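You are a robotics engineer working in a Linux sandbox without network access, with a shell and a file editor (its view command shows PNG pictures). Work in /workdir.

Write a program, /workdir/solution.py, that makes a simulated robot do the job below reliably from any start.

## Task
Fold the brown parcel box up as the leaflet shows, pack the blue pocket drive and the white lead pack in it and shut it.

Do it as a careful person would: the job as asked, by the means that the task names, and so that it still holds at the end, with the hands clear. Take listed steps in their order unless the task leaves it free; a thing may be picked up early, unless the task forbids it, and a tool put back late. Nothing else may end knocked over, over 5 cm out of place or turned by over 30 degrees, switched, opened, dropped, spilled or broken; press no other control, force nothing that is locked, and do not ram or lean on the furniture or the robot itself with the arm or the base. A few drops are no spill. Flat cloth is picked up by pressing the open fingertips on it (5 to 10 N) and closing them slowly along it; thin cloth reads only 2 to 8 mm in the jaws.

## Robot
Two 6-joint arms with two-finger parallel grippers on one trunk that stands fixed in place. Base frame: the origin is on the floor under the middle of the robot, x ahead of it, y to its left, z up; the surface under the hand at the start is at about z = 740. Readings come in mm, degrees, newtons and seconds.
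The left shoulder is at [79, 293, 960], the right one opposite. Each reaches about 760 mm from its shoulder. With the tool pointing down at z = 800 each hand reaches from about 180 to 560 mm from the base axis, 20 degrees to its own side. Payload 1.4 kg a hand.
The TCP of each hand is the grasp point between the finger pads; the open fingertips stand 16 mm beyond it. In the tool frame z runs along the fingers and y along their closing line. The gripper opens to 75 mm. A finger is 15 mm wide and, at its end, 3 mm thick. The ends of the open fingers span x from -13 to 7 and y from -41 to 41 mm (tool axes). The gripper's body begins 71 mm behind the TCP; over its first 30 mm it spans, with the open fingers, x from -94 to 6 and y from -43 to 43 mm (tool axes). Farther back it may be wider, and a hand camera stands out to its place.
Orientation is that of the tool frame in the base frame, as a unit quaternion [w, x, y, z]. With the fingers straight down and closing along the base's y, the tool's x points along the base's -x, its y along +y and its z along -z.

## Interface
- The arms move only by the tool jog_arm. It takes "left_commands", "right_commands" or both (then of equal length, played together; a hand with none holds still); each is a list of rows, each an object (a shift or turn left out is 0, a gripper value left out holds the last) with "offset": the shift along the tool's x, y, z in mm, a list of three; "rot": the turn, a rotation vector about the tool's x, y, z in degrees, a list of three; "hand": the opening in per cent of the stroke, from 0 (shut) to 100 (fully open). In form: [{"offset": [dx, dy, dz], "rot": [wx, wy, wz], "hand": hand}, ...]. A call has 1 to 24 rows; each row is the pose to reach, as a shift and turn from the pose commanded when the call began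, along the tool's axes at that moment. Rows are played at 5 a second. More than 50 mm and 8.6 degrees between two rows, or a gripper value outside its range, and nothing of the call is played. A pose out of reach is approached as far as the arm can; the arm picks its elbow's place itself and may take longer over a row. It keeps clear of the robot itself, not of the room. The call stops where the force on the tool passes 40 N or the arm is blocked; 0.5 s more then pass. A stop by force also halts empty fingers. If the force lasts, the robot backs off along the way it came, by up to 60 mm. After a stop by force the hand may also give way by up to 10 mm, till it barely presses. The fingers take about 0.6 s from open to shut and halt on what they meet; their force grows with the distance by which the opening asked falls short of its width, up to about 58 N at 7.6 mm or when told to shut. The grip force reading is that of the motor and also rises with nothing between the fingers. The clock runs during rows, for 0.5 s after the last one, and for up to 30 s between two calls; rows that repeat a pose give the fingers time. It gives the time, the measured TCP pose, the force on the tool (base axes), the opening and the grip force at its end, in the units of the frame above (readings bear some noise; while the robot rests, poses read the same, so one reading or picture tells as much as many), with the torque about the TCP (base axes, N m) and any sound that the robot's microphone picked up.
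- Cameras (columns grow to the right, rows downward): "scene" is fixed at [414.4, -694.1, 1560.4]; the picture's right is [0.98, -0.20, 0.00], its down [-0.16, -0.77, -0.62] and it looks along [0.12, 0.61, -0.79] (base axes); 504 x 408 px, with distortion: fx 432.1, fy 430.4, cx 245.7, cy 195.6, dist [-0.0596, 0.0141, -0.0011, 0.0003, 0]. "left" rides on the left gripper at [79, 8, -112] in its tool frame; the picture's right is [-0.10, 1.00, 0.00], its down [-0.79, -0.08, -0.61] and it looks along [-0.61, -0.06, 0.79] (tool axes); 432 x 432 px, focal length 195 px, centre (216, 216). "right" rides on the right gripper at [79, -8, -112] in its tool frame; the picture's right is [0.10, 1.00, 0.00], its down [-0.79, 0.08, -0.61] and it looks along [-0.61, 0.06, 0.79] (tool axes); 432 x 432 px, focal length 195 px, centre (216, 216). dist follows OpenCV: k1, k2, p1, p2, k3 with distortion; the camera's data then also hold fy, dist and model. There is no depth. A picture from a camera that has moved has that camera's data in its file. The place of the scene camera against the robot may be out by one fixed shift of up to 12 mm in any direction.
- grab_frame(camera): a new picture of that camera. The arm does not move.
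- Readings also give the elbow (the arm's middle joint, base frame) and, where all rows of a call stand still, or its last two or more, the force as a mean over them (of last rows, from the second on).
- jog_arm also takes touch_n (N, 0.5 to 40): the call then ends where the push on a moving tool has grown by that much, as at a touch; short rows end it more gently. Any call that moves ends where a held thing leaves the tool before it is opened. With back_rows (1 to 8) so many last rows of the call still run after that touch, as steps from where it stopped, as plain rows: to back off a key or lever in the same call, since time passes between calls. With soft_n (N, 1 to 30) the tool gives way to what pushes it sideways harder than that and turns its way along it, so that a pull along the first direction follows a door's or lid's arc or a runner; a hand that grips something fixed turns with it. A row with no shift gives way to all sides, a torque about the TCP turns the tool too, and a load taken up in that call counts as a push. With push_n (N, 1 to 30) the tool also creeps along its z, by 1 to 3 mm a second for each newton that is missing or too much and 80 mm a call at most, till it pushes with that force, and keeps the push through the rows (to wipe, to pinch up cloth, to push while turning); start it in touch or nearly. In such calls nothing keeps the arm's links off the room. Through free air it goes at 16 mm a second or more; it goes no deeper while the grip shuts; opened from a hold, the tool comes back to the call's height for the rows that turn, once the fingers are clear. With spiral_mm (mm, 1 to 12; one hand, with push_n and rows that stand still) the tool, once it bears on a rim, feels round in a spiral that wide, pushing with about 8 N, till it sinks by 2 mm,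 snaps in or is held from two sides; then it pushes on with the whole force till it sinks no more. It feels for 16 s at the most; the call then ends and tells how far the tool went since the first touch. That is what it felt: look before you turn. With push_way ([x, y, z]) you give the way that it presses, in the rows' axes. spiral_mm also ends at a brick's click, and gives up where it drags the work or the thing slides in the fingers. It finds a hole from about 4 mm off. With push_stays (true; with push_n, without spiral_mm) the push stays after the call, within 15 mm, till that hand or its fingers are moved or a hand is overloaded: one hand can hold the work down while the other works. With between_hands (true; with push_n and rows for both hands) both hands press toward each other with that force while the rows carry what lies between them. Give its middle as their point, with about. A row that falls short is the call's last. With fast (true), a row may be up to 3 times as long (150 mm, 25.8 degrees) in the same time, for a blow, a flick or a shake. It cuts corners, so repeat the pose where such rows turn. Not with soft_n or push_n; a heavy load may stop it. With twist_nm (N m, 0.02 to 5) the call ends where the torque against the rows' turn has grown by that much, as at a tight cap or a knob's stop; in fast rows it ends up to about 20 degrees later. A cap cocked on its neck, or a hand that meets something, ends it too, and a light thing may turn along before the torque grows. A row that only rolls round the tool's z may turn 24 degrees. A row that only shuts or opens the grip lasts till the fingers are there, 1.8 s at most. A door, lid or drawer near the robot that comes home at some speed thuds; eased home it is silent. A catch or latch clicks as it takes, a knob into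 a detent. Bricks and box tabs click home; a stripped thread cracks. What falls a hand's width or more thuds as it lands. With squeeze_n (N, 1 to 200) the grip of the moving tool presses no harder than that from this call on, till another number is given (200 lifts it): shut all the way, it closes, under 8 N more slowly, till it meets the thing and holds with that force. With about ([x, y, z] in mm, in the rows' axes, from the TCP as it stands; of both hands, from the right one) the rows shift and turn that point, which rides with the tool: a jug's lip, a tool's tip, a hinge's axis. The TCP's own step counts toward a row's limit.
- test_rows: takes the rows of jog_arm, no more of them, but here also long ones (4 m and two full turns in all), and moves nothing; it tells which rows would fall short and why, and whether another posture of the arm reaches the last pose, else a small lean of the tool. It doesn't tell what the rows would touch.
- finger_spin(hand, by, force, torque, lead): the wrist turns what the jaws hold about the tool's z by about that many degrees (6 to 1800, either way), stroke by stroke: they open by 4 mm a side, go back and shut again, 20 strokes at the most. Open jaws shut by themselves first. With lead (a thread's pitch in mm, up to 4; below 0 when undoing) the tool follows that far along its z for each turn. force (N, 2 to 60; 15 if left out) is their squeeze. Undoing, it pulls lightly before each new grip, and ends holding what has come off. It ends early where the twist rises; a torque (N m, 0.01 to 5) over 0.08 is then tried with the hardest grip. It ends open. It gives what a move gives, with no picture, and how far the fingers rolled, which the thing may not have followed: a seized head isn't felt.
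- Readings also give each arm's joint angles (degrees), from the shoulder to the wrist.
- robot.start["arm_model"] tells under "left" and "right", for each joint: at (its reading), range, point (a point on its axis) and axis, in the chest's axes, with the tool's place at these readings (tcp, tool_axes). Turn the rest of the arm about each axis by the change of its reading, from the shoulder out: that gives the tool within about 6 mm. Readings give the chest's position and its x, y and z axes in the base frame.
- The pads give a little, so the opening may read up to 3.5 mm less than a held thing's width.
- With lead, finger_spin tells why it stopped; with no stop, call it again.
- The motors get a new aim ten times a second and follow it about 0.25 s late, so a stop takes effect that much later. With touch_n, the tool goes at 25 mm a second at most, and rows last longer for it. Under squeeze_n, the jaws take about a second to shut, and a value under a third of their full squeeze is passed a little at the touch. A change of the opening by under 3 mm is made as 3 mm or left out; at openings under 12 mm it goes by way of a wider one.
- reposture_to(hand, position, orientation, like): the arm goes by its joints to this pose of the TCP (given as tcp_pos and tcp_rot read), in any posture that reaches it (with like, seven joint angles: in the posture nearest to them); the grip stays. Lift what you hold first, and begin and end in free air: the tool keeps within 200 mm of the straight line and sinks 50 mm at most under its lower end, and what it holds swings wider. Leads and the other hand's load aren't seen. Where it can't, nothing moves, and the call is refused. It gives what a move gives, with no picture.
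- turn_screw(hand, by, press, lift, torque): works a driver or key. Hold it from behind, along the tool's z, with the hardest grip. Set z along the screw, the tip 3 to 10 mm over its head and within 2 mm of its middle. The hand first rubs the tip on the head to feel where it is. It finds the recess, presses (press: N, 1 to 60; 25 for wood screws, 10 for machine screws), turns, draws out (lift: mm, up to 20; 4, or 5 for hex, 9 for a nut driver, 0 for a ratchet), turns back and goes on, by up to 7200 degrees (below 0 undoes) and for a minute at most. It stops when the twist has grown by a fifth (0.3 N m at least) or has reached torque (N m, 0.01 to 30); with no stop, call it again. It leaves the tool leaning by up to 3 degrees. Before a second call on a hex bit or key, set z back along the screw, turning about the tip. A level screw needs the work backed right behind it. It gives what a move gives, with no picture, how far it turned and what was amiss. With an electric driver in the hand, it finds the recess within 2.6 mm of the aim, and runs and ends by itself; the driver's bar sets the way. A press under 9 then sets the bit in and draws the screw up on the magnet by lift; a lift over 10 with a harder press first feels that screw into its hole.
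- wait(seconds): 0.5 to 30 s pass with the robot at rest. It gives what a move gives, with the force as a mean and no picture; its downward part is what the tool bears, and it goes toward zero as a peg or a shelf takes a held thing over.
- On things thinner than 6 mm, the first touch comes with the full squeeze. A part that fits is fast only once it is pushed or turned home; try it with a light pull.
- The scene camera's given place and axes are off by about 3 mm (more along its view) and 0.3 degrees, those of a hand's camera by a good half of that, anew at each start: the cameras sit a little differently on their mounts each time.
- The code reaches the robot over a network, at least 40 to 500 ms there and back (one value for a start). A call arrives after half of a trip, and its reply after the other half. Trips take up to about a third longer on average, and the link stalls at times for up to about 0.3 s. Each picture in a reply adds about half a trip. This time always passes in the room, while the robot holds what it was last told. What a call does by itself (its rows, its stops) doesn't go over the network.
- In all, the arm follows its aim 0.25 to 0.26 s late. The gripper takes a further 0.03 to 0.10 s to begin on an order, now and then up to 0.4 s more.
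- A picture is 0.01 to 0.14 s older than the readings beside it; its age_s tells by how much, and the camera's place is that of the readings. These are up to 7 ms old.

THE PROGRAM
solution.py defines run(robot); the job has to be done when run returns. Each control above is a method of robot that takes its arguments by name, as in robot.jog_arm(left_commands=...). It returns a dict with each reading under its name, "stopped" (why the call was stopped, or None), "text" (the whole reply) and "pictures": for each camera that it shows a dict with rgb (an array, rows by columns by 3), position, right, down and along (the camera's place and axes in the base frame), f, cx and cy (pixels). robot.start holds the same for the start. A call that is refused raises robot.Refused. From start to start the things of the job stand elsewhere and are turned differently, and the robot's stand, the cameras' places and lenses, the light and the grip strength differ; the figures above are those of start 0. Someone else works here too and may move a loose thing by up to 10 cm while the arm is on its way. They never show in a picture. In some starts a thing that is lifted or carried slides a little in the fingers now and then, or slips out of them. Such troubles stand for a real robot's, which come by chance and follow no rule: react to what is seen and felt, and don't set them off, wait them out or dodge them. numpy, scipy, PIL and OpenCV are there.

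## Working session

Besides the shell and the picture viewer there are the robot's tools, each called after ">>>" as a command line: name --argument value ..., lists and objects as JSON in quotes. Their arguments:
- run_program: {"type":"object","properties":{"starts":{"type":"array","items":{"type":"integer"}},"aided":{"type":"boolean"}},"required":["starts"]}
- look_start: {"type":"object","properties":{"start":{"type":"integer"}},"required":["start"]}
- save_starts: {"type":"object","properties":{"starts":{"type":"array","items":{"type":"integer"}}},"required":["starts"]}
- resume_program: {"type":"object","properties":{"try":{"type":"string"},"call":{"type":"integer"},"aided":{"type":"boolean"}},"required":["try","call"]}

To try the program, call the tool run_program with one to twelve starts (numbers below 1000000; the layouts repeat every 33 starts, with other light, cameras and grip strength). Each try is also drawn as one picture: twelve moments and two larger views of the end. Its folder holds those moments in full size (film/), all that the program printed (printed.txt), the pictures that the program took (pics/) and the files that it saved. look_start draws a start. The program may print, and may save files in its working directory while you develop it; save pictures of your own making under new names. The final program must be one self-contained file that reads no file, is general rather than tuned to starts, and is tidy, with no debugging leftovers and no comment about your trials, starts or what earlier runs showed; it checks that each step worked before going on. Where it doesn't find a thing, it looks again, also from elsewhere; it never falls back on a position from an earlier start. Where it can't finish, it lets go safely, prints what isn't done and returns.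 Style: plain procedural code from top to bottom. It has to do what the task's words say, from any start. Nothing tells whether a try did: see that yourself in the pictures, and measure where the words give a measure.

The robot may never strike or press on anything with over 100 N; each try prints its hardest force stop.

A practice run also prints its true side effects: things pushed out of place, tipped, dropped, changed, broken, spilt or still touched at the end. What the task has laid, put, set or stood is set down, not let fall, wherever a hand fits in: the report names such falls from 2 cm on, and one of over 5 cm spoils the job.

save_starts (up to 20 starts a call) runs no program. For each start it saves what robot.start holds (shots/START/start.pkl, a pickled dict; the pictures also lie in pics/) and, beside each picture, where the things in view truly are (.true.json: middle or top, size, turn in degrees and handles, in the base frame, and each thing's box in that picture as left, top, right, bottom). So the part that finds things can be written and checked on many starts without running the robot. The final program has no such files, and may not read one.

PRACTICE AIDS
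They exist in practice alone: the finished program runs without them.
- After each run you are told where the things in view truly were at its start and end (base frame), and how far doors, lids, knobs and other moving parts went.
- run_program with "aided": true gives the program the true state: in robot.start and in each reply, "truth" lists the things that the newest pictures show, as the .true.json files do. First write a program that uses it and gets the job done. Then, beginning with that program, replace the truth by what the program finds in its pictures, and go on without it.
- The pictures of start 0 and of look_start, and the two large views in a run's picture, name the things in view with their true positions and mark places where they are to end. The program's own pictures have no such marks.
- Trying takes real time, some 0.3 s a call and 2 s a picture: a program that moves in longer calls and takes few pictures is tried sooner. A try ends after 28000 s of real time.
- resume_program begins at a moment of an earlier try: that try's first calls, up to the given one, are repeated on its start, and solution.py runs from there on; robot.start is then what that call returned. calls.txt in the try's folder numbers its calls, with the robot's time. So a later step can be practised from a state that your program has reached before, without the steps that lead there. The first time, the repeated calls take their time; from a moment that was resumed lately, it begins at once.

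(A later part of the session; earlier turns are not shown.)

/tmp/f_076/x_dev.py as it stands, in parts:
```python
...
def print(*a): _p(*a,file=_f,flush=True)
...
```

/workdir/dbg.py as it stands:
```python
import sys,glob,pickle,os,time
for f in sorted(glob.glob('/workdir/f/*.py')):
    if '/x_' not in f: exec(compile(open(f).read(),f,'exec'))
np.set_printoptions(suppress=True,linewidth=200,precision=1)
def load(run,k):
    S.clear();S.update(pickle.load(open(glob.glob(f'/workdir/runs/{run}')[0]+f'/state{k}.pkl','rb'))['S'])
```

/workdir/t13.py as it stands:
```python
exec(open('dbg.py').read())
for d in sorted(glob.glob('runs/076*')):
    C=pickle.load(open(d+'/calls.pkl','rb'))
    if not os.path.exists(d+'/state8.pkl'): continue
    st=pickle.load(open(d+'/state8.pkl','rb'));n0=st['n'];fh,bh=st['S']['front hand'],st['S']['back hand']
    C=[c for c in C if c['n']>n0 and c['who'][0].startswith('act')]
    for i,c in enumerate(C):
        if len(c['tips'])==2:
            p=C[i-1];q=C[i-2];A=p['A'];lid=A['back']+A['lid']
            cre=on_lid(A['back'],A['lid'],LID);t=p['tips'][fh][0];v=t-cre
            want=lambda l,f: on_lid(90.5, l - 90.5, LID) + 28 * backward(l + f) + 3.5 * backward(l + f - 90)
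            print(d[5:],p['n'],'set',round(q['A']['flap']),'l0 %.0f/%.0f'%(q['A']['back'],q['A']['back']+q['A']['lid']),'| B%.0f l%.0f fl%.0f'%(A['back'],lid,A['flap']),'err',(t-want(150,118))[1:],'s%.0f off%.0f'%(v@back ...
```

```bash
cd /workdir; sed -i 's/076\*/077*/' t13.py; python3 t13.py; ls runs | tail -14; cat f/x_e6.py; cat cl.py; cat so2.py
```

```text
077_start40 558 set 55 l0 90/147 | B90 l148 fl76 err [-16.5   8.3] s34 off-1 F [-1.  1.] | B90 l167 fl75 err [-15.3   8.2] end [50.1, 45.3, 51.4]
077_start40 579 set 52 l0 83/149 | B83 l149 fl107 err [6.  7.1] s23 off0 F [-4.  2.] | B86 l166 fl116 err [ 4.5 13.1] end [87.4, 93.0, 86.7]
077_start41 556 set 54 l0 91/146 | B90 l148 fl113 err [4.9 5.5] s28 off-1 F [-2.  1.] | B90 l165 fl120 err [ 4.3 10.9] end [50.1, 46.0, 68.9]
077_start41 576 set 69 l0 84/150 | B84 l150 fl103 err [3.5 4.4] s24 off-0 F [-3.  2.] | B86 l166 fl112 err [ 2.6 10.4] end [87.4, 92.7, 87.0]
077_start45 469 set 47 l0 91/149 | B90 l150 fl74 err [-16.3   7.4] s29 off-1 F [-1.  2.] | B91 l169 fl72 err [-15.7   6.6] end [50.4, 46.8, 43.7]
077_start45 490 set 44 l0 84/152 | B84 l154 fl93 err [5.9 6.2] s10 off-6 F [-6.  3.] | B88 l165 fl85 err [ 2.8 16.8] end [50.8, 48.7, 43.8]
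077_start45 511 set 44 l0 84/152 | B84 l154 fl95 err [5.2 7.3] s11 off-4 F [-4.  2.] | B86 l165 fl80 err [ 7.8 29. ] end [50.9, 49.8, 43.8]
077_start45 532 set 44 l0 84/152 | B84 l153 fl93 err [3.8 5.6] s15 off-4 F [-4.  1.] | B87 l172 fl57 err [ 5.3 16.8] end [51.2, 50.8, 43.8]
076_start64
076_start65
077_start34
077_start36
077_start40
077_start41
077_start45
077_start49
077_start53
077_start54
077_start55
077_start62
077_start63
077_start64
_lm=lid_moves;_sl=shut_lid
def lid_moves():
    global TUCK
    TUCK=80. if D.get('spoil') and S['box']['angles']['lid']<18 else 118.
    return _lm()
def shut_lid():
    D['spoil']=int(abs(S['robot'].start['left_tcp_pos'][0])*10+.5)%3==0;print('spoil',D['spoil']);_sl()
STEPS[8]=shut_lid
# cl.py RUNPREFIX n0 n1 : list calls
import sys,glob,pickle,numpy as np
np.set_printoptions(suppress=True,linewidth=220,precision=0)
d=(glob.glob(f"runs/{sys.argv[1]}") or glob.glob(f"runs/{sys.argv[1]}*"))[0];C=pickle.load(open(d+'/calls.pkl','rb'));a,b=int(sys.argv[2]),int(sys.argv[3]);keys=sys.argv[4:] 
def v(x): return '('+','.join(f'{t:.0f}' for t in x)+')'
for c in C:
    if a<=c['n']<=b:
        print(c['n'],'t%.0f'%c['t'],'<'.join(c['who'][:2]),' '.join(f"{h[0]} tip{v(t[0])} F{v(t[1])} g{t[2]:.0f}/{t[3]:.0f}" for h,t in c['tips'].items()),' '.join(f"{k}={c['A'].get(k,0):.0f}" for k in keys),v(c['P']['brown parcel box']) if 'brown parcel box' in c['P'] else '',*c['odd'])
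# so2.py RUNPREFIX [from step]: shorter: only stage headers, troubles and the last look before each
import sys,glob,re
k0=int(sys.argv[2]) if sys.argv[2:] else 99
for d in sorted(glob.glob(f'runs/{sys.argv[1]}*')):
    print('##',d[5:]);out=[];k=0;cnt=0
    for l in open(d+'/out.txt'):
        l=l.rstrip();m=re.match(r'(\d+) t(\d+) look \[(.*?)\] err \[(.*?)\] ?(.*)',l)
        if l.startswith('calibrated') or l.startswith('== 0') or l.startswith('real') or 'left the tool' in l and '!!' in l: continue
        if l.startswith('=='):
            k=int(l.split()[1]);w=l.split();out.append(f' |{k}@{w[4]},t{float(w[6]):.0f}');continue
        if m:
            e=max(abs(float(x)) for x in m[4].split());p=','.join(m[3].split())
            if k>=k0 or e>4: out.append(f"{m[1]}[{p}]{'E%.0f'%e if e>2.5 else ''} {m[5]}".rstrip()+';')
        elif '!!' in l:
            m=re.match(r"\s*!! (\d+) \['(.*?)'.*?\] \[(.*)",l);t=re.sub(r"the force on the tool passed its limit at 40 N.*","40N",m[3])
            out.append(f"!{m[1]} {m[2].split(':')[0]} {t[1:70]}".replace("stopped in ","").replace(" hand","").replace("heard: ",""))
        elif '40 N' in l: continue
        else: out.append('\n'+l[:230]+'\n')
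    print(re.sub(r'\n\s*\n','\n',' '.join(out)).strip())Traceback (most recent call last):
  File "/workdir/t13.py", line 3, in <module>
    C=pickle.load(open(d+'/calls.pkl','rb'))
                  ~~~~^^^^^^^^^^^^^^^^^^^^^
FileNotFoundError: [Errno 2] No such file or directory: 'runs/077_start49/calls.pkl'
```

```bash
cd /workdir; for s in 49 63; do d=$(ls -d runs/077*start$s); echo $d; ls $d; tail -5 $d/out.txt; tail -5 $d/printed.txt; tail -3 $d/calls.txt; done; free -m
```

```text
runs/077_start49
calls.txt
film
film.png
out.txt
pics
printed.txt
solution.py
state0.pkl
state1.pkl
state2.pkl
101 t235 look [ 456 -184  170] err [-0.3 -0.  -0.3] 
110 t260 look [ 442 -184  169] err [-0.6 -1.3 -0.3] s-=31(25)
118 t272 look [ 463 -200  168] err [-0.5  0.3  0.2] 
127 t299 look [ 460 -201  167] err [-0.6 -2.  -0.5] s-=64(62)
137 t330 look [ 439 -197  169] err [ 0.5 -1.7  0.2] s-=75(74) fe-=-2(-1) be-=-0(-1)
135 327.9 s jog_arm
136 330.2 s jog_arm
137 330.3 s grab_frame
runs/077_start63
calls.txt
film
film.png
out.txt
pics
printed.txt
solution.py
state0.pkl
state1.pkl
state2.pkl
  !! 127 ['act:1217', 'fold_alone:1221'] ['stopped in row 3 (right hand): the force on the tool passed its limit at 40 N (the readings are from after the stop); the commanded pose is now the measured one']
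Folding the side-: stopped in row 3 (right hand): the force on the tool passed its limit at 40 N (the readings are from after the stop); the commanded pose is now the measured one.
134 t300 look [ 294 -110  167] err [-0.8 -0.6 -0.3] s-=79(78) fe-=-1(-0) be-=0(-0)
142 t320 look [ 287 -109  167] err [-0.6 -1.8 -0.2] s-=83(82) fe-=-1(-1) be-=-1(-1)
144 t321 look [ 286 -108  167] err [-1.7 -0.7  0. ] s+=-1(0)
142 320.0 s grab_frame
143 321.3 s jog_arm
144 321.4 s grab_frame
               total        used        free      shared  buff/cache   available
Mem:            3984         399        3016          13         806        3585
Swap:              0           0           0
```

```bash
cd /workdir; python3 cl.py 077_start41 552 563 back lid flap wing+ wing- | cut -c1-230; echo; python3 cl.py 077_start41 572 583 back lid flap wing+ wing- | cut -c1-230; echo; python3 cl.py 077_start45 484 494 back lid flap wing+ wing- | cut -c1-230; sed -i "s/^    C=pickle.load(open(d+'\/calls.pkl','rb'))/    if not os.path.exists(d+'\/calls.pkl'): continue\n&/" t13.py; python3 t13.py | tail -n +9
```

```text
552 t1226 act:1628<shut_lid:1631 r tip(-1,-82,40) F(-1,-1,14) g16/6 back=23 lid=-1 flap=53 wing+=91 wing-=91 (352,-63,-13,1,0)
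553 t1231 travel:640<go_to:645 l tip(-2,354,130) F(-2,0,0) g0/19 back=23 lid=-1 flap=53 wing+=91 wing-=91 (352,-63,-13,1,0)
554 t1236 act:1628<shut_lid:1631 l tip(-2,97,152) F(4,0,0) g0/19 back=81 lid=7 flap=53 wing+=91 wing-=91 (352,-63,-13,1,0)
555 t1241 act:1628<shut_lid:1631 l tip(-3,57,64) F(3,0,3) g73/0 back=91 lid=56 flap=54 wing+=91 wing-=91 (352,-63,-13,1,0)
556 t1246 act:1628<shut_lid:1631 r tip(-2,-51,105) F(-0,-2,1) g0/44 back=90 lid=58 flap=113 wing+=91 wing-=91 (352,-63,-13,1,0)
557 t1248 act:1628<shut_lid:1631 l tip(-3,53,51) F(3,4,5) g73/0 r tip(-2,-60,63) F(-1,-3,1) g0/43 back=90 lid=74 flap=120 wing+=91 wing-=91 (352,-62,-13,1,0)
558 t1250 act:1628<shut_lid:1631 r tip(-1,-150,99) F(0,0,-1) g0/43 back=91 lid=75 flap=97 wing+=91 wing-=91 (352,-62,-13,1,0)
559 t1254 act:1628<shut_lid:1631 l tip(-3,162,138) F(-5,-0,0) g73/0 back=50 lid=46 flap=69 wing+=91 wing-=91 (352,-63,-13,1,0)
560 t1257 act:1628<shut_lid:1631 r tip(-1,-121,100) F(-1,1,-2) g0/44 back=50 lid=46 flap=69 wing+=91 wing-=91 (352,-63,-13,1,0)
561 t1258 rise:664<view_from:728 r tip(-0,-121,110) F(-2,-0,-4) g0/43 back=50 lid=46 flap=69 wing+=91 wing-=91 (352,-63,-13,1,0)
562 t1262 travel:640<view_from:729 r tip(-0,-160,109) F(-2,-0,0) g75/0 back=50 lid=46 flap=69 wing+=91 wing-=91 (352,-63,-13,1,0)

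572 t1280 act:1628<shut_lid:1631 r tip(-2,-83,40) F(1,1,15) g16/5 back=50 lid=46 flap=69 wing+=91 wing-=91 (352,-63,-13,1,0)
573 t1284 travel:640<go_to:645 l tip(-1,211,112) F(1,-1,2) g0/7 back=50 lid=46 flap=69 wing+=91 wing-=91 (352,-63,-13,1,0)
574 t1290 act:1628<shut_lid:1631 l tip(-2,60,69) F(3,1,2) g75/1 back=81 lid=61 flap=69 wing+=90 wing-=91 (352,-63,-13,1,0)
575 t1291 act:1628<shut_lid:1631 l tip(-2,59,61) F(-1,-1,3) g75/0 back=84 lid=66 flap=69 wing+=90 wing-=91 (352,-63,-13,1,0)
576 t1296 act:1628<shut_lid:1631 r tip(-1,-52,104) F(2,-3,2) g0/40 back=84 lid=67 flap=103 wing+=90 wing-=91 (352,-63,-13,1,0)
577 t1299 act:1628<shut_lid:1631 l tip(-2,54,50) F(3,3,3) g75/0 r tip(-1,-61,62) F(0,-3,1) g0/40 back=86 lid=80 flap=112 wing+=90 wing-=90 (352,-62,-13,1,0)
578 t1300 act:1628<shut_lid:1631 r tip(-2,-149,99) F(-0,-0,-2) g0/40 back=86 lid=80 flap=92 wing+=90 wing-=90 (352,-62,-13,1,0)
579 t1305 act:1628<shut_lid:1631 l tip(-2,159,137) F(1,-1,-1) g75/0 back=87 lid=90 flap=89 wing+=90 wing-=90 (352,-62,-13,1,0)
580 t1308 act:1628<shut_lid:1631 r tip(-2,-121,99) F(0,-0,-2) g0/39 back=87 lid=93 flap=87 wing+=90 wing-=90 (352,-62,-13,1,0)
581 t1309 rise:664<view_from:728 r tip(-2,-122,110) F(-0,0,-0) g0/40 back=87 lid=93 flap=87 wing+=90 wing-=90 (352,-62,-13,1,0)
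582 t1312 travel:640<view_from:729 r tip(-1,-159,111) F(0,-1,0) g75/0 back=87 lid=93 flap=87 wing+=90 wing-=90 (352,-62,-13,1,0)

485 t1099 travel:640<go_to:645 l tip(-1,-78,93) F(6,-1,2) g15/0 back=50 lid=47 flap=44 wing+=91 wing-=91 (397,-89,178,1,0)
486 t1101 act:1628<shut_lid:1631 l tip(-1,-77,50) F(-1,-7,27) g14/0 back=50 lid=47 flap=44 wing+=91 wing-=91 (397,-89,178,1,0)
487 t1105 travel:640<go_to:645 r tip(-1,210,110) F(1,-0,1) g0/41 back=50 lid=47 flap=44 wing+=91 wing-=91 (397,-89,178,1,0)
488 t1111 act:1628<shut_lid:1631 r tip(-0,60,65) F(-1,0,2) g75/0 back=83 lid=63 flap=44 wing+=91 wing-=91 (397,-89,178,1,0)
489 t1112 act:1628<shut_lid:1631 r tip(-0,59,60) F(1,0,-0) g75/0 back=84 lid=68 flap=44 wing+=91 wing-=91 (397,-89,178,1,0)
490 t1117 act:1628<shut_lid:1631 l tip(-1,-50,105) F(3,-6,3) g0/17 back=84 lid=70 flap=93 wing+=90 wing-=91 (397,-96,178,1,0)
491 t1120 act:1628<shut_lid:1631 l tip(-0,-61,69) F(2,-13,6) g0/16 r tip(1,59,52) F(1,12,16) g74/0 back=88 lid=77 flap=85 wing+=89 wing-=90 (397,-99,178,1,0)
492 t1122 act:1628<shut_lid:1631 l tip(-2,-152,97) F(2,0,0) g0/16 back=90 lid=78 flap=57 wing+=89 wing-=90 (396,-95,178,1,0)
493 t1126 act:1628<shut_lid:1631 r tip(-1,160,137) F(-1,0,-1) g75/0 back=51 lid=49 flap=44 wing+=89 wing-=90 (397,-93,178,1,0)
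494 t1130 act:1628<shut_lid:1631 l tip(-2,-121,99) F(-1,0,-2) g0/16 back=51 lid=49 flap=44 wing+=89 wing-=90 (397,-93,178,1,0)
077_start53 524 set 54 l0 91/149 | B88 l151 fl112 err [3.4 4. ] s22 off-1 F [-4.  2.] | B87 l168 fl118 err [ 3.5 10.3] end [87.6, 93.5, 86.3]
077_start54 473 set 55 l0 91/149 | B87 l151 fl111 err [5.5 5.8] s19 off-2 F [-5.  1.] | B89 l168 fl121 err [ 5.2 11.5] end [87.9, 92.9, 86.9]
077_start55 524 set 52 l0 90/148 | B89 l150 fl113 err [4.8 5.5] s24 off-1 F [-4.  1.] | B90 l166 fl120 err [ 4.4 11.2] end [87.6, 93.1, 86.6]
077_start62 484 set 54 l0 90/149 | B90 l149 fl70 err [-16.9   8.5] s31 off-3 F [-0.  2.] | B90 l169 fl72 err [-14.3   6.4] end [50.5, 46.6, 51.8]
077_start62 504 set 52 l0 84/151 | B84 l151 fl113 err [4.9 5.2] s20 off2 F [-4.  2.] | B86 l167 fl122 err [ 4.2 11. ] end [87.5, 93.5, 86.2]
077_start64 494 set 55 l0 90/147 | B90 l148 fl111 err [4.9 6.5] s25 off-2 F [-4.  2.] | B91 l166 fl121 err [ 5.5 12.7] end [87.8, 93.4, 86.4]
```

```bash
cd /workdir; python3 cl.py 077_start36 512 545 | cut -c1-200; grep -n "moved" -r runs/077_start36/printed.txt | head; python3 - <<'E'
import pickle,glob,numpy as np
np.set_printoptions(suppress=True,linewidth=200,precision=0)
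for d in sorted(glob.glob('runs/07[3-7]*/calls.pkl')):
    C=pickle.load(open(d,'rb'));out=[]
    for a,b in zip(C,C[1:]):
        for n in a['P']:
            if n in b['P']:
                dd=np.linalg.norm(a['P'][n][:2]-b['P'][n][:2])
                w=' '.join(b['who'])
                if dd>15 and not(('carry' in w or 'drag' in w) and 'box' in n) and not ('move_item' in w or 'drag' in w and 'box' not in n) : out.append(f"{b['n']} {n[:9]} {dd:.0f} {'<'.join(x.split(':')[0] for x in b['who'])}")
    print(d[5:-10],'; '.join(out)[:400])
E
```

```text
512 t1271 take:1722<move_item:1751 l tip(137,302,7) F(-2,1,0) g49/26  (454,25,-12,1,0)
513 t1276 move_item:1757<act:1820 l tip(2,74,74) F(7,0,-0) g49/25  (454,25,-12,1,0)
514 t1279 move_item:1757<act:1820 l tip(-35,9,72) F(-8,-3,-1) g49/26  (454,25,-12,1,0)
515 t1281 move_item:1761<act:1820 l tip(-37,8,13) F(-5,-1,6) g49/26  (454,25,-12,1,0)
516 t1284 move_item:1764<act:1820 l tip(-37,7,98) F(0,1,-2) g56/0  (454,25,-12,1,0)
517 t1285 rise:664<view_from:728 l tip(-37,8,174) F(3,1,-1) g56/0  (454,25,-12,1,0)
518 t1287 travel:640<view_from:729 l tip(1,42,172) F(-1,-0,-1) g74/0  (454,25,-12,1,0)
520 t1290 travel:640<take:1711 l tip(2,244,170) F(-2,0,0) g74/0  (454,25,-12,1,0)
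521 t1292 take:1712<move_item:1751 l tip(1,243,87) F(-0,-0,2) g74/0  (454,25,-12,1,0)
523 t1294 rise:664<take:1710 l tip(-1,243,171) F(-0,0,-1) g74/0  (454,25,-12,1,0)
524 t1296 travel:640<take:1711 l tip(-20,325,174) F(5,-1,-1) g74/0  (454,25,-12,1,0)
525 t1297 take:1712<move_item:1751 l tip(-21,325,88) F(-1,-0,2) g74/0  (454,25,-12,1,0)
527 t1300 take:1721<move_item:1751 l tip(-23,319,8) F(-2,2,2) g70/0  (451,-2,-12,1,0)
528 t1303 take:1722<move_item:1751 l tip(-23,320,7) F(1,-0,3) g54/21  (451,-2,-12,1,0)
529 t1309 move_item:1757<act:1820 l tip(26,51,74) F(-5,-1,-1) g54/22  (451,-2,-12,1,0)
530 t1311 move_item:1757<act:1820 l tip(34,8,72) F(4,1,-0) g54/21  (451,-2,-12,1,0)
531 t1313 move_item:1761<act:1820 l tip(39,8,29) F(2,3,29) g54/28  (451,-2,-12,1,0)
532 t1316 move_item:1764<act:1820 l tip(37,8,96) F(0,1,-2) g61/0  (451,-2,-12,1,0)
533 t1317 rise:664<view_from:728 l tip(39,8,170) F(0,0,-2) g61/0  (451,-2,-12,1,0)
534 t1319 travel:640<view_from:729 l tip(1,40,170) F(-9,-2,0) g75/0  (451,-2,-12,1,0)
536 t1322 travel:640<view_from:729 l tip(95,323,199) F(-4,1,1) g75/0  (451,-2,-12,1,0)
539 t1326 travel:640<take:1711 l tip(45,52,176) F(6,4,-2) g75/0  (451,-2,-12,1,0)
540 t1328 take:1712<move_item:1751 l tip(44,56,90) F(-1,-0,1) g75/0  (451,-2,-12,1,0)
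542 t1330 rise:664<view_from:728 l tip(45,59,172) F(0,-1,-1) g75/0  (451,-2,-12,1,0)
543 t1332 travel:640<view_from:729 l tip(94,321,199) F(-4,1,2) g75/0  (451,-2,-12,1,0)
073_start33 219 brown par 15 back_off<fold_alone<fold_sides; 543 ring bind 85 travel<view_from<look_at_item; 586 blue pock 15 act<shut_lid; 588 brown par 27 act<shut_lid; 588 blue pock 21 act<shut_lid; 588 white lea 23 act<shut_lid; 590 brown par 20 act<shut_lid; 590 blue pock 17 act<shut_lid; 590 white lea 19 act<shut_lid; 619 brown par 26 act<shut_lid; 619 blue pock 22 act<shut_lid; 619 white lea 24 act<shu
073_start34 177 brown par 18 act<fold_alone<fold_sides; 578 blue pock 18 carry_box<ready_for<act; 578 white lea 17 carry_box<ready_for<act; 590 brown par 21 act<shut_lid; 590 blue pock 18 act<shut_lid; 590 white lea 19 act<shut_lid; 621 brown par 22 act<shut_lid; 621 blue pock 18 act<shut_lid; 621 white lea 19 act<shut_lid
073_start35 67 brown par 16 act<fold_alone<fold_sides; 151 brown par 20 act<fold_alone<fold_sides; 167 brown par 16 act<fold_alone<fold_sides; 191 brown par 16 act<fold_alone<fold_sides
073_start41 220 brown par 18 act<fold_alone<fold_sides
073_start49 132 brown par 15 act<fold_alone<fold_sides; 205 brown par 16 act<fold_alone<fold_sides; 241 brown par 16 act<fold_alone<fold_sides; 657 blue pock 23 carry_box<ready_for<act; 657 white lea 16 carry_box<ready_for<act
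073_start53 197 brown par 18 act<fold_alone<fold_sides; 206 brown par 15 act<fold_alone<fold_sides; 308 ring bind 85 travel<park<carry_box; 390 brown par 26 back_off<fold_front; 626 ring bind 85 rise<view_from<view_of_box; 663 ring bind 85 travel<park; 664 ring bind 85 travel<park
073_start55 151 brown par 67 act<fold_alone<fold_sides; 152 brown par 42 back_off<fold_alone<fold_sides; 204 brown par 91 act<fold_alone<fold_sides; 205 brown par 26 back_off<fold_alone<fold_sides
073_start58 
074_start33 98 brown par 16 act<fold_alone<fold_sides; 153 brown par 16 act<fold_alone<fold_sides; 313 brown par 15 back_off<fold_front; 369 brown par 16 act<fold_alone<fold_flap_and_wings; 505 ring bind 85 travel<view_from<look_at_item
074_start37 134 brown par 20 act<fold_alone<fold_sides; 150 brown par 20 act<fold_alone<fold_sides; 166 brown par 19 act<fold_alone<fold_sides
074_start38 
074_start39 
074_start40 73 brown par 18 act<fold_alone<fold_sides
074_start41 158 brown par 15 act<fold_alone<fold_sides; 307 brown par 16 back_off<fold_front
074_start42 436 ring bind 85 travel<park
074_start43 62 brown par 16 act<fold_alone<fold_sides; 71 brown par 17 act<fold_alone<fold_sides; 103 brown par 24 act<fold_alone<fold_sides; 159 brown par 20 act<fold_alone<fold_sides; 175 brown par 27 act<fold_alone<fold_sides; 191 brown par 16 act<fold_alone<fold_sides; 199 brown par 18 act<fold_alone<fold_sides; 487 ring bind 85 travel<view_from<survey_view
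074_start44 129 brown par 19 act<fold_alone<fold_sides; 137 brown par 17 act<fold_alone<fold_sides; 153 brown par 21 act<fold_alone<fold_sides; 423 ring bind 85 travel<view_from<look_at_item
074_start45 85 brown par 15 act<fold_alone<fold_sides
074_start53 173 brown par 16 act<fold_alone<fold_sides; 190 brown par 22 act<fold_alone<fold_sides; 196 ring bind 85 travel<view_from<view_of_box
074_start55 140 brown par 57 act<fold_alone<fold_sides; 141 brown par 30 back_off<fold_alone<fold_sides
075_start37 78 brown par 17 act<fold_alone<fold_sides; 133 brown par 16 act<fold_alone<fold_sides; 150 brown par 20 act<fold_alone<fold_sides; 166 brown par 17 act<fold_alone<fold_sides
075_start46 
075_start47 22 ring bind 85 travel<park<calibrate; 41 ring bind 85 travel<view_from<survey_view; 45 ring bind 85 travel<park<survey
075_start48 
075_start50 86 brown par 19 act<fold_alone<fold_sides; 94 brown par 16 act<fold_alone<fold_sides; 136 brown par 17 act<fold_alone<fold_sides; 152 brown par 24 act<fold_alone<fold_sides; 168 brown par 24 act<fold_alone<fold_sides
075_start51 155 brown par 15 act<fold_alone<fold_sides
075_start52 
075_start54 67 blue pock 36 back_off<set_aside<clear_the_table; 562 brown par 16 act<shut_lid; 562 blue pock 36 act<shut_lid; 562 white lea 45 act<shut_lid; 564 brown par 44 act<shut_lid; 564 blue pock 46 act<shut_lid; 564 white lea 45 act<shut_lid; 566 brown par 94 act<shut_lid; 566 blue pock 95 act<shut_lid; 566 white lea 98 act<shut_lid; 570 white lea 15 travel<view_from<view_of_box; 583 ring bind 73 rise<
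075_start55 
075_start56 94 brown par 19 act<fold_alone<fold_sides; 188 brown par 17 act<fold_alone<fold_sides; 204 brown par 16 act<fold_alone<fold_sides
075_start57 
075_start59 
076_start34 569 ring bind 85 rise<view_from<look_at_item; 571 ring bind 85 travel<view_from<look_at_item; 606 blue pock 23 carry_box<ready_for<act; 606 white lea 17 carry_box<ready_for<act
076_start46 476 brown par 16 act<fold_alone<fold_flap_and_wings
076_start47 21 ring bind 85 travel<park<calibrate; 39 ring bind 85 travel<park<calibrate; 48 ring bind 85 travel<view_from<survey_view
076_start49 166 brown par 15 act<fold_alone<fold_sides
076_start50 129 brown par 18 act<fold_alone<fold_sides; 145 brown par 23 act<fold_alone<fold_sides; 154 brown par 16 act<fold_alone<fold_sides; 333 brown par 17 act<fold_alone<fold_flap_and_wings
076_start54 42 ring bind 85 travel<view_from<survey_view; 44 ring bind 85 travel<view_from<survey_view
076_start60 503 ring bind 85 travel<view_from<look_at_item; 509 ring bind 85 rise<view_from<look_at_item
076_start61 285 brown par 80 lock<fold_front; 286 brown par 82 lock<fold_front
076_start62 70 brown par 17 act<fold_alone<fold_sides; 79 brown par 17 act<fold_alone<fold_sides; 86 brown par 21 act<fold_alone<fold_sides; 111 brown par 18 act<fold_alone<fold_sides; 168 brown par 18 act<fold_alone<fold_sides; 179 brown par 19 act<fold_alone<fold_sides; 188 brown par 19 act<fold_alone<fold_sides; 508 blue pock 27 carry_box<ready_for<act; 508 white lea 18 carry_box<ready_for<act
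076_start63 44 ring bind 85 travel<view_from<survey_view; 48 ring bind 85 travel<park<survey; 64 ring bind 84 back_off<set_aside<clear_the_table; 75 ring bind 250 travel<park<done
076_start64 70 brown par 16 act<fold_alone<fold_sides; 95 brown par 18 act<fold_alone<fold_sides; 146 brown par 19 act<fold_alone<fold_sides; 163 brown par 22 act<fold_alone<fold_sides; 187 brown par 16 act<fold_alone<fold_sides
076_start65 95 brown par 25 act<fold_alone<fold_sides; 111 brown par 15 act<fold_alone<fold_sides; 174 brown par 18 act<fold_alone<fold_sides; 190 brown par 15 act<fold_alone<fold_sides; 198 brown par 16 act<fold_alone<fold_sides
077_start34 500 ring bind 85 travel<view_from<look_at_item; 506 ring bind 85 rise<view_from<look_at_item
077_start36 74 brown par 16 act<fold_alone<fold_sides; 89 brown par 16 act<fold_alone<fold_sides; 105 brown par 15 act<fold_alone<fold_sides; 186 brown par 16 act<fold_alone<fold_sides; 298 brown par 16 back_off<fold_front; 486 blue pock 78 carry_box<ready_for<act; 486 white lea 90 carry_box<ready_for<act
077_start40 
077_start41 509 white lea 83 act<raise_back
077_start45 435 ring bind 85 travel<view_from<look_at_item; 443 ring bind 85 rise<view_from<look_at_item; 445 ring bind 85 travel<view_from<look_at_item
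077_start53 89 ring bind 85 travel<park<act; 173 brown par 20 act<fold_alone<fold_sides; 182 brown par 19 act<fold_alone<fold_sides; 292 brown par 18 back_off<fold_front; 293 brown par 16 back_off<fold_front
077_start54 42 ring bind 85 travel<view_from<survey_view; 44 ring bind 85 travel<view_from<survey_view; 61 ring bind 85 travel<view_from<look_at_item; 71 ring bind 89 travel<view_from<look_at_item
077_start55 
077_start62 70 brown par 16 act<fold_alone<fold_sides; 87 brown par 23 act<fold_alone<fold_sides; 88 brown par 17 back_off<fold_alone<fold_sides; 152 brown par 20 act<fold_alone<fold_sides; 160 brown par 19 act<fold_alone<fold_sides; 285 brown par 81 lock<fold_front; 286 brown par 82 lock<fold_front; 289 brown par 16 travel<view_from<view_of_box; 399 brown par 16 act<fold_alone<fold_flap_and_wings; 473 blue p
077_start64 70 brown par 16 act<fold_alone<fold_sides; 77 brown par 18 act<fold_alone<fold_sides; 100 brown par 17 act<fold_alone<fold_sides; 149 brown par 15 act<fold_alone<fold_sides; 157 brown par 18 act<fold_alone<fold_sides; 165 brown par 19 act<fold_alone<fold_sides; 181 brown par 16 act<fold_alone<fold_sides; 483 blue pock 19 carry_box<ready_for<act
```

```bash
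cd /workdir; cp -r f /tmp/f_077; cat ed.py; python3 - <<'E'
import pickle,glob,numpy as np
np.set_printoptions(suppress=True,linewidth=200,precision=0)
out=[]
for d in sorted(glob.glob('runs/07[2-7]*/calls.pkl')):
    C=pickle.load(open(d,'rb'))
    for i,c in enumerate(C[:-1]):
        w=[x.split(':')[0] for x in c['who']];w2=[x.split(':')[0] for x in C[i+1]['who']]
        if w[0]=='move_item' and w2[0]=='move_item' and C[i+1]['tips'] and c['tips']:
            h=list(c['tips'])[0]
            if C[i+1]['tips'][h][2]>c['tips'][h][2]+4: out.append(f"{d[5:-10].replace('_start',':')} {w[2][:4]} z{c['tips'][h][0][2]:.0f} F{c['tips'][h][1][2]:.0f} g{c['tips'][h][2]:.0f}")
print('; '.join(out))
E
```

```text
def ed(p,*pairs):
    p='/workdir/f/'+p;s=open(p).read()
    for a,b in zip(pairs[::2],pairs[1::2]):
        assert s.count(a)==1,(s.count(a),a)
        s=s.replace(a,b)
    open(p,'w').write(s)
073:33 pack z12 F4 g49; 073:33 pack z12 F2 g54; 073:34 set_ z6 F1 g49; 073:34 pack z13 F1 g49; 073:34 pack z14 F6 g54; 073:35 pack z13 F1 g48; 073:35 pack z13 F3 g54; 073:41 pack z13 F3 g49; 073:41 pack z12 F1 g54; 073:49 set_ z6 F4 g48; 073:49 pack z13 F2 g48; 073:49 pack z14 F3 g53; 073:53 set_ z9 F12 g49; 073:53 set_ z7 F3 g54; 073:53 pack z14 F5 g49; 073:53 pack z13 F2 g54; 073:58 set_ z7 F2 g49; 073:58 set_ z6 F0 g54; 073:58 pack z11 F2 g49; 073:58 pack z13 F3 g54; 074:33 pack z18 F9 g48; 074:33 pack z13 F1 g54; 074:38 set_ z8 F5 g54; 074:39 set_ z7 F3 g48; 074:39 pack z14 F6 g48; 074:39 pack z14 F2 g54; 074:42 pack z16 F9 g49; 074:42 pack z11 F3 g54; 074:43 pack z13 F2 g49; 074:43 pack z14 F3 g54; 074:44 pack z11 F1 g49; 074:44 pack z13 F1 g54; 074:45 set_ z6 F2 g49; 074:53 set_ z8 F3 g49; 074:53 set_ z7 F2 g54; 074:53 pack z18 F16 g48; 074:53 pack z14 F4 g54; 075:37 pack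 z15 F3 g49; 075:37 pack z15 F2 g54; 075:48 pack z14 F4 g49; 075:48 pack z19 F12 g53; 075:50 pack z17 F4 g48; 075:50 pack z15 F0 g54; 075:51 set_ z7 F4 g48; 075:51 pack z15 F7 g48; 075:51 pack z13 F2 g54; 075:52 pack z15 F6 g49; 075:52 pack z18 F11 g53; 075:54 set_ z7 F3 g49; 075:54 set_ z18 F4 g54; 075:54 pack z13 F2 g49; 075:54 pack z14 F3 g54; 075:55 pack z14 F4 g49; 075:55 pack z17 F8 g53; 075:56 pack z12 F4 g49; 075:56 pack z14 F4 g53; 075:57 set_ z7 F2 g49; 075:57 pack z13 F2 g49; 075:57 pack z14 F3 g54; 075:59 set_ z6 F3 g49; 075:59 pack z15 F2 g49; 075:59 pack z13 F3 g54; 076:34 set_ z7 F2 g49; 076:34 pack z14 F4 g49; 076:34 pack z13 F4 g54; 076:46 pack z13 F4 g48; 076:46 pack z15 F7 g53; 076:47 pack z16 F9 g48; 076:47 pack z14 F4 g54; 076:49 set_ z5 F4 g48; 076:50 pack z15 F3 g49; 076:50 pack z17 F5 g53; 076:54 set_ z6 F2 g49; 076:60 pack z15 F6 g48; 076:60 pack z14 F4 g54; 076:61 pack z12 F2 g49; 076:61 pack z13 F3 g54; 076:62 pack z13 F5 g48; 076:62 pack z12 F0 g54; 076:63 set_ z6 F2 g48; 076:63 set_ z7 F6 g54; 076:63 pack z13 F4 g48; 076:63 pack z14 F4 g54; 076:65 pack z13 F-1 g48; 076:65 pack z14 F3 g54; 077:34 set_ z6 F2 g49; 077:34 pack z11 F3 g49; 077:34 pack z39 F32 g54; 077:36 pack z13 F6 g49; 077:36 pack z29 F29 g54; 077:40 pack z15 F4 g48; 077:40 pack z13 F4 g54; 077:41 pack z15 F5 g49; 077:41 pack z14 F1 g54; 077:45 set_ z7 F3 g49; 077:45 pack z14 F4 g48; 077:45 pack z14 F2 g53; 077:53 set_ z7 F3 g49; 077:53 set_ z6 F3 g54; 077:53 pack z13 F1 g49; 077:53 pack z13 F-0 g54; 077:54 set_ z7 F4 g49; 077:54 set_ z7 F1 g54; 077:54 pack z14 F4 g49; 077:54 pack z14 F3 g54; 077:55 pack z12 F4 g49; 077:55 pack z13 F2 g54; 077:62 pack z12 F2 g48; 077:62 pack z14 F4 g54; 077:64 pack z13 F4 g49; 077:64 pack z13 F2 g54
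```

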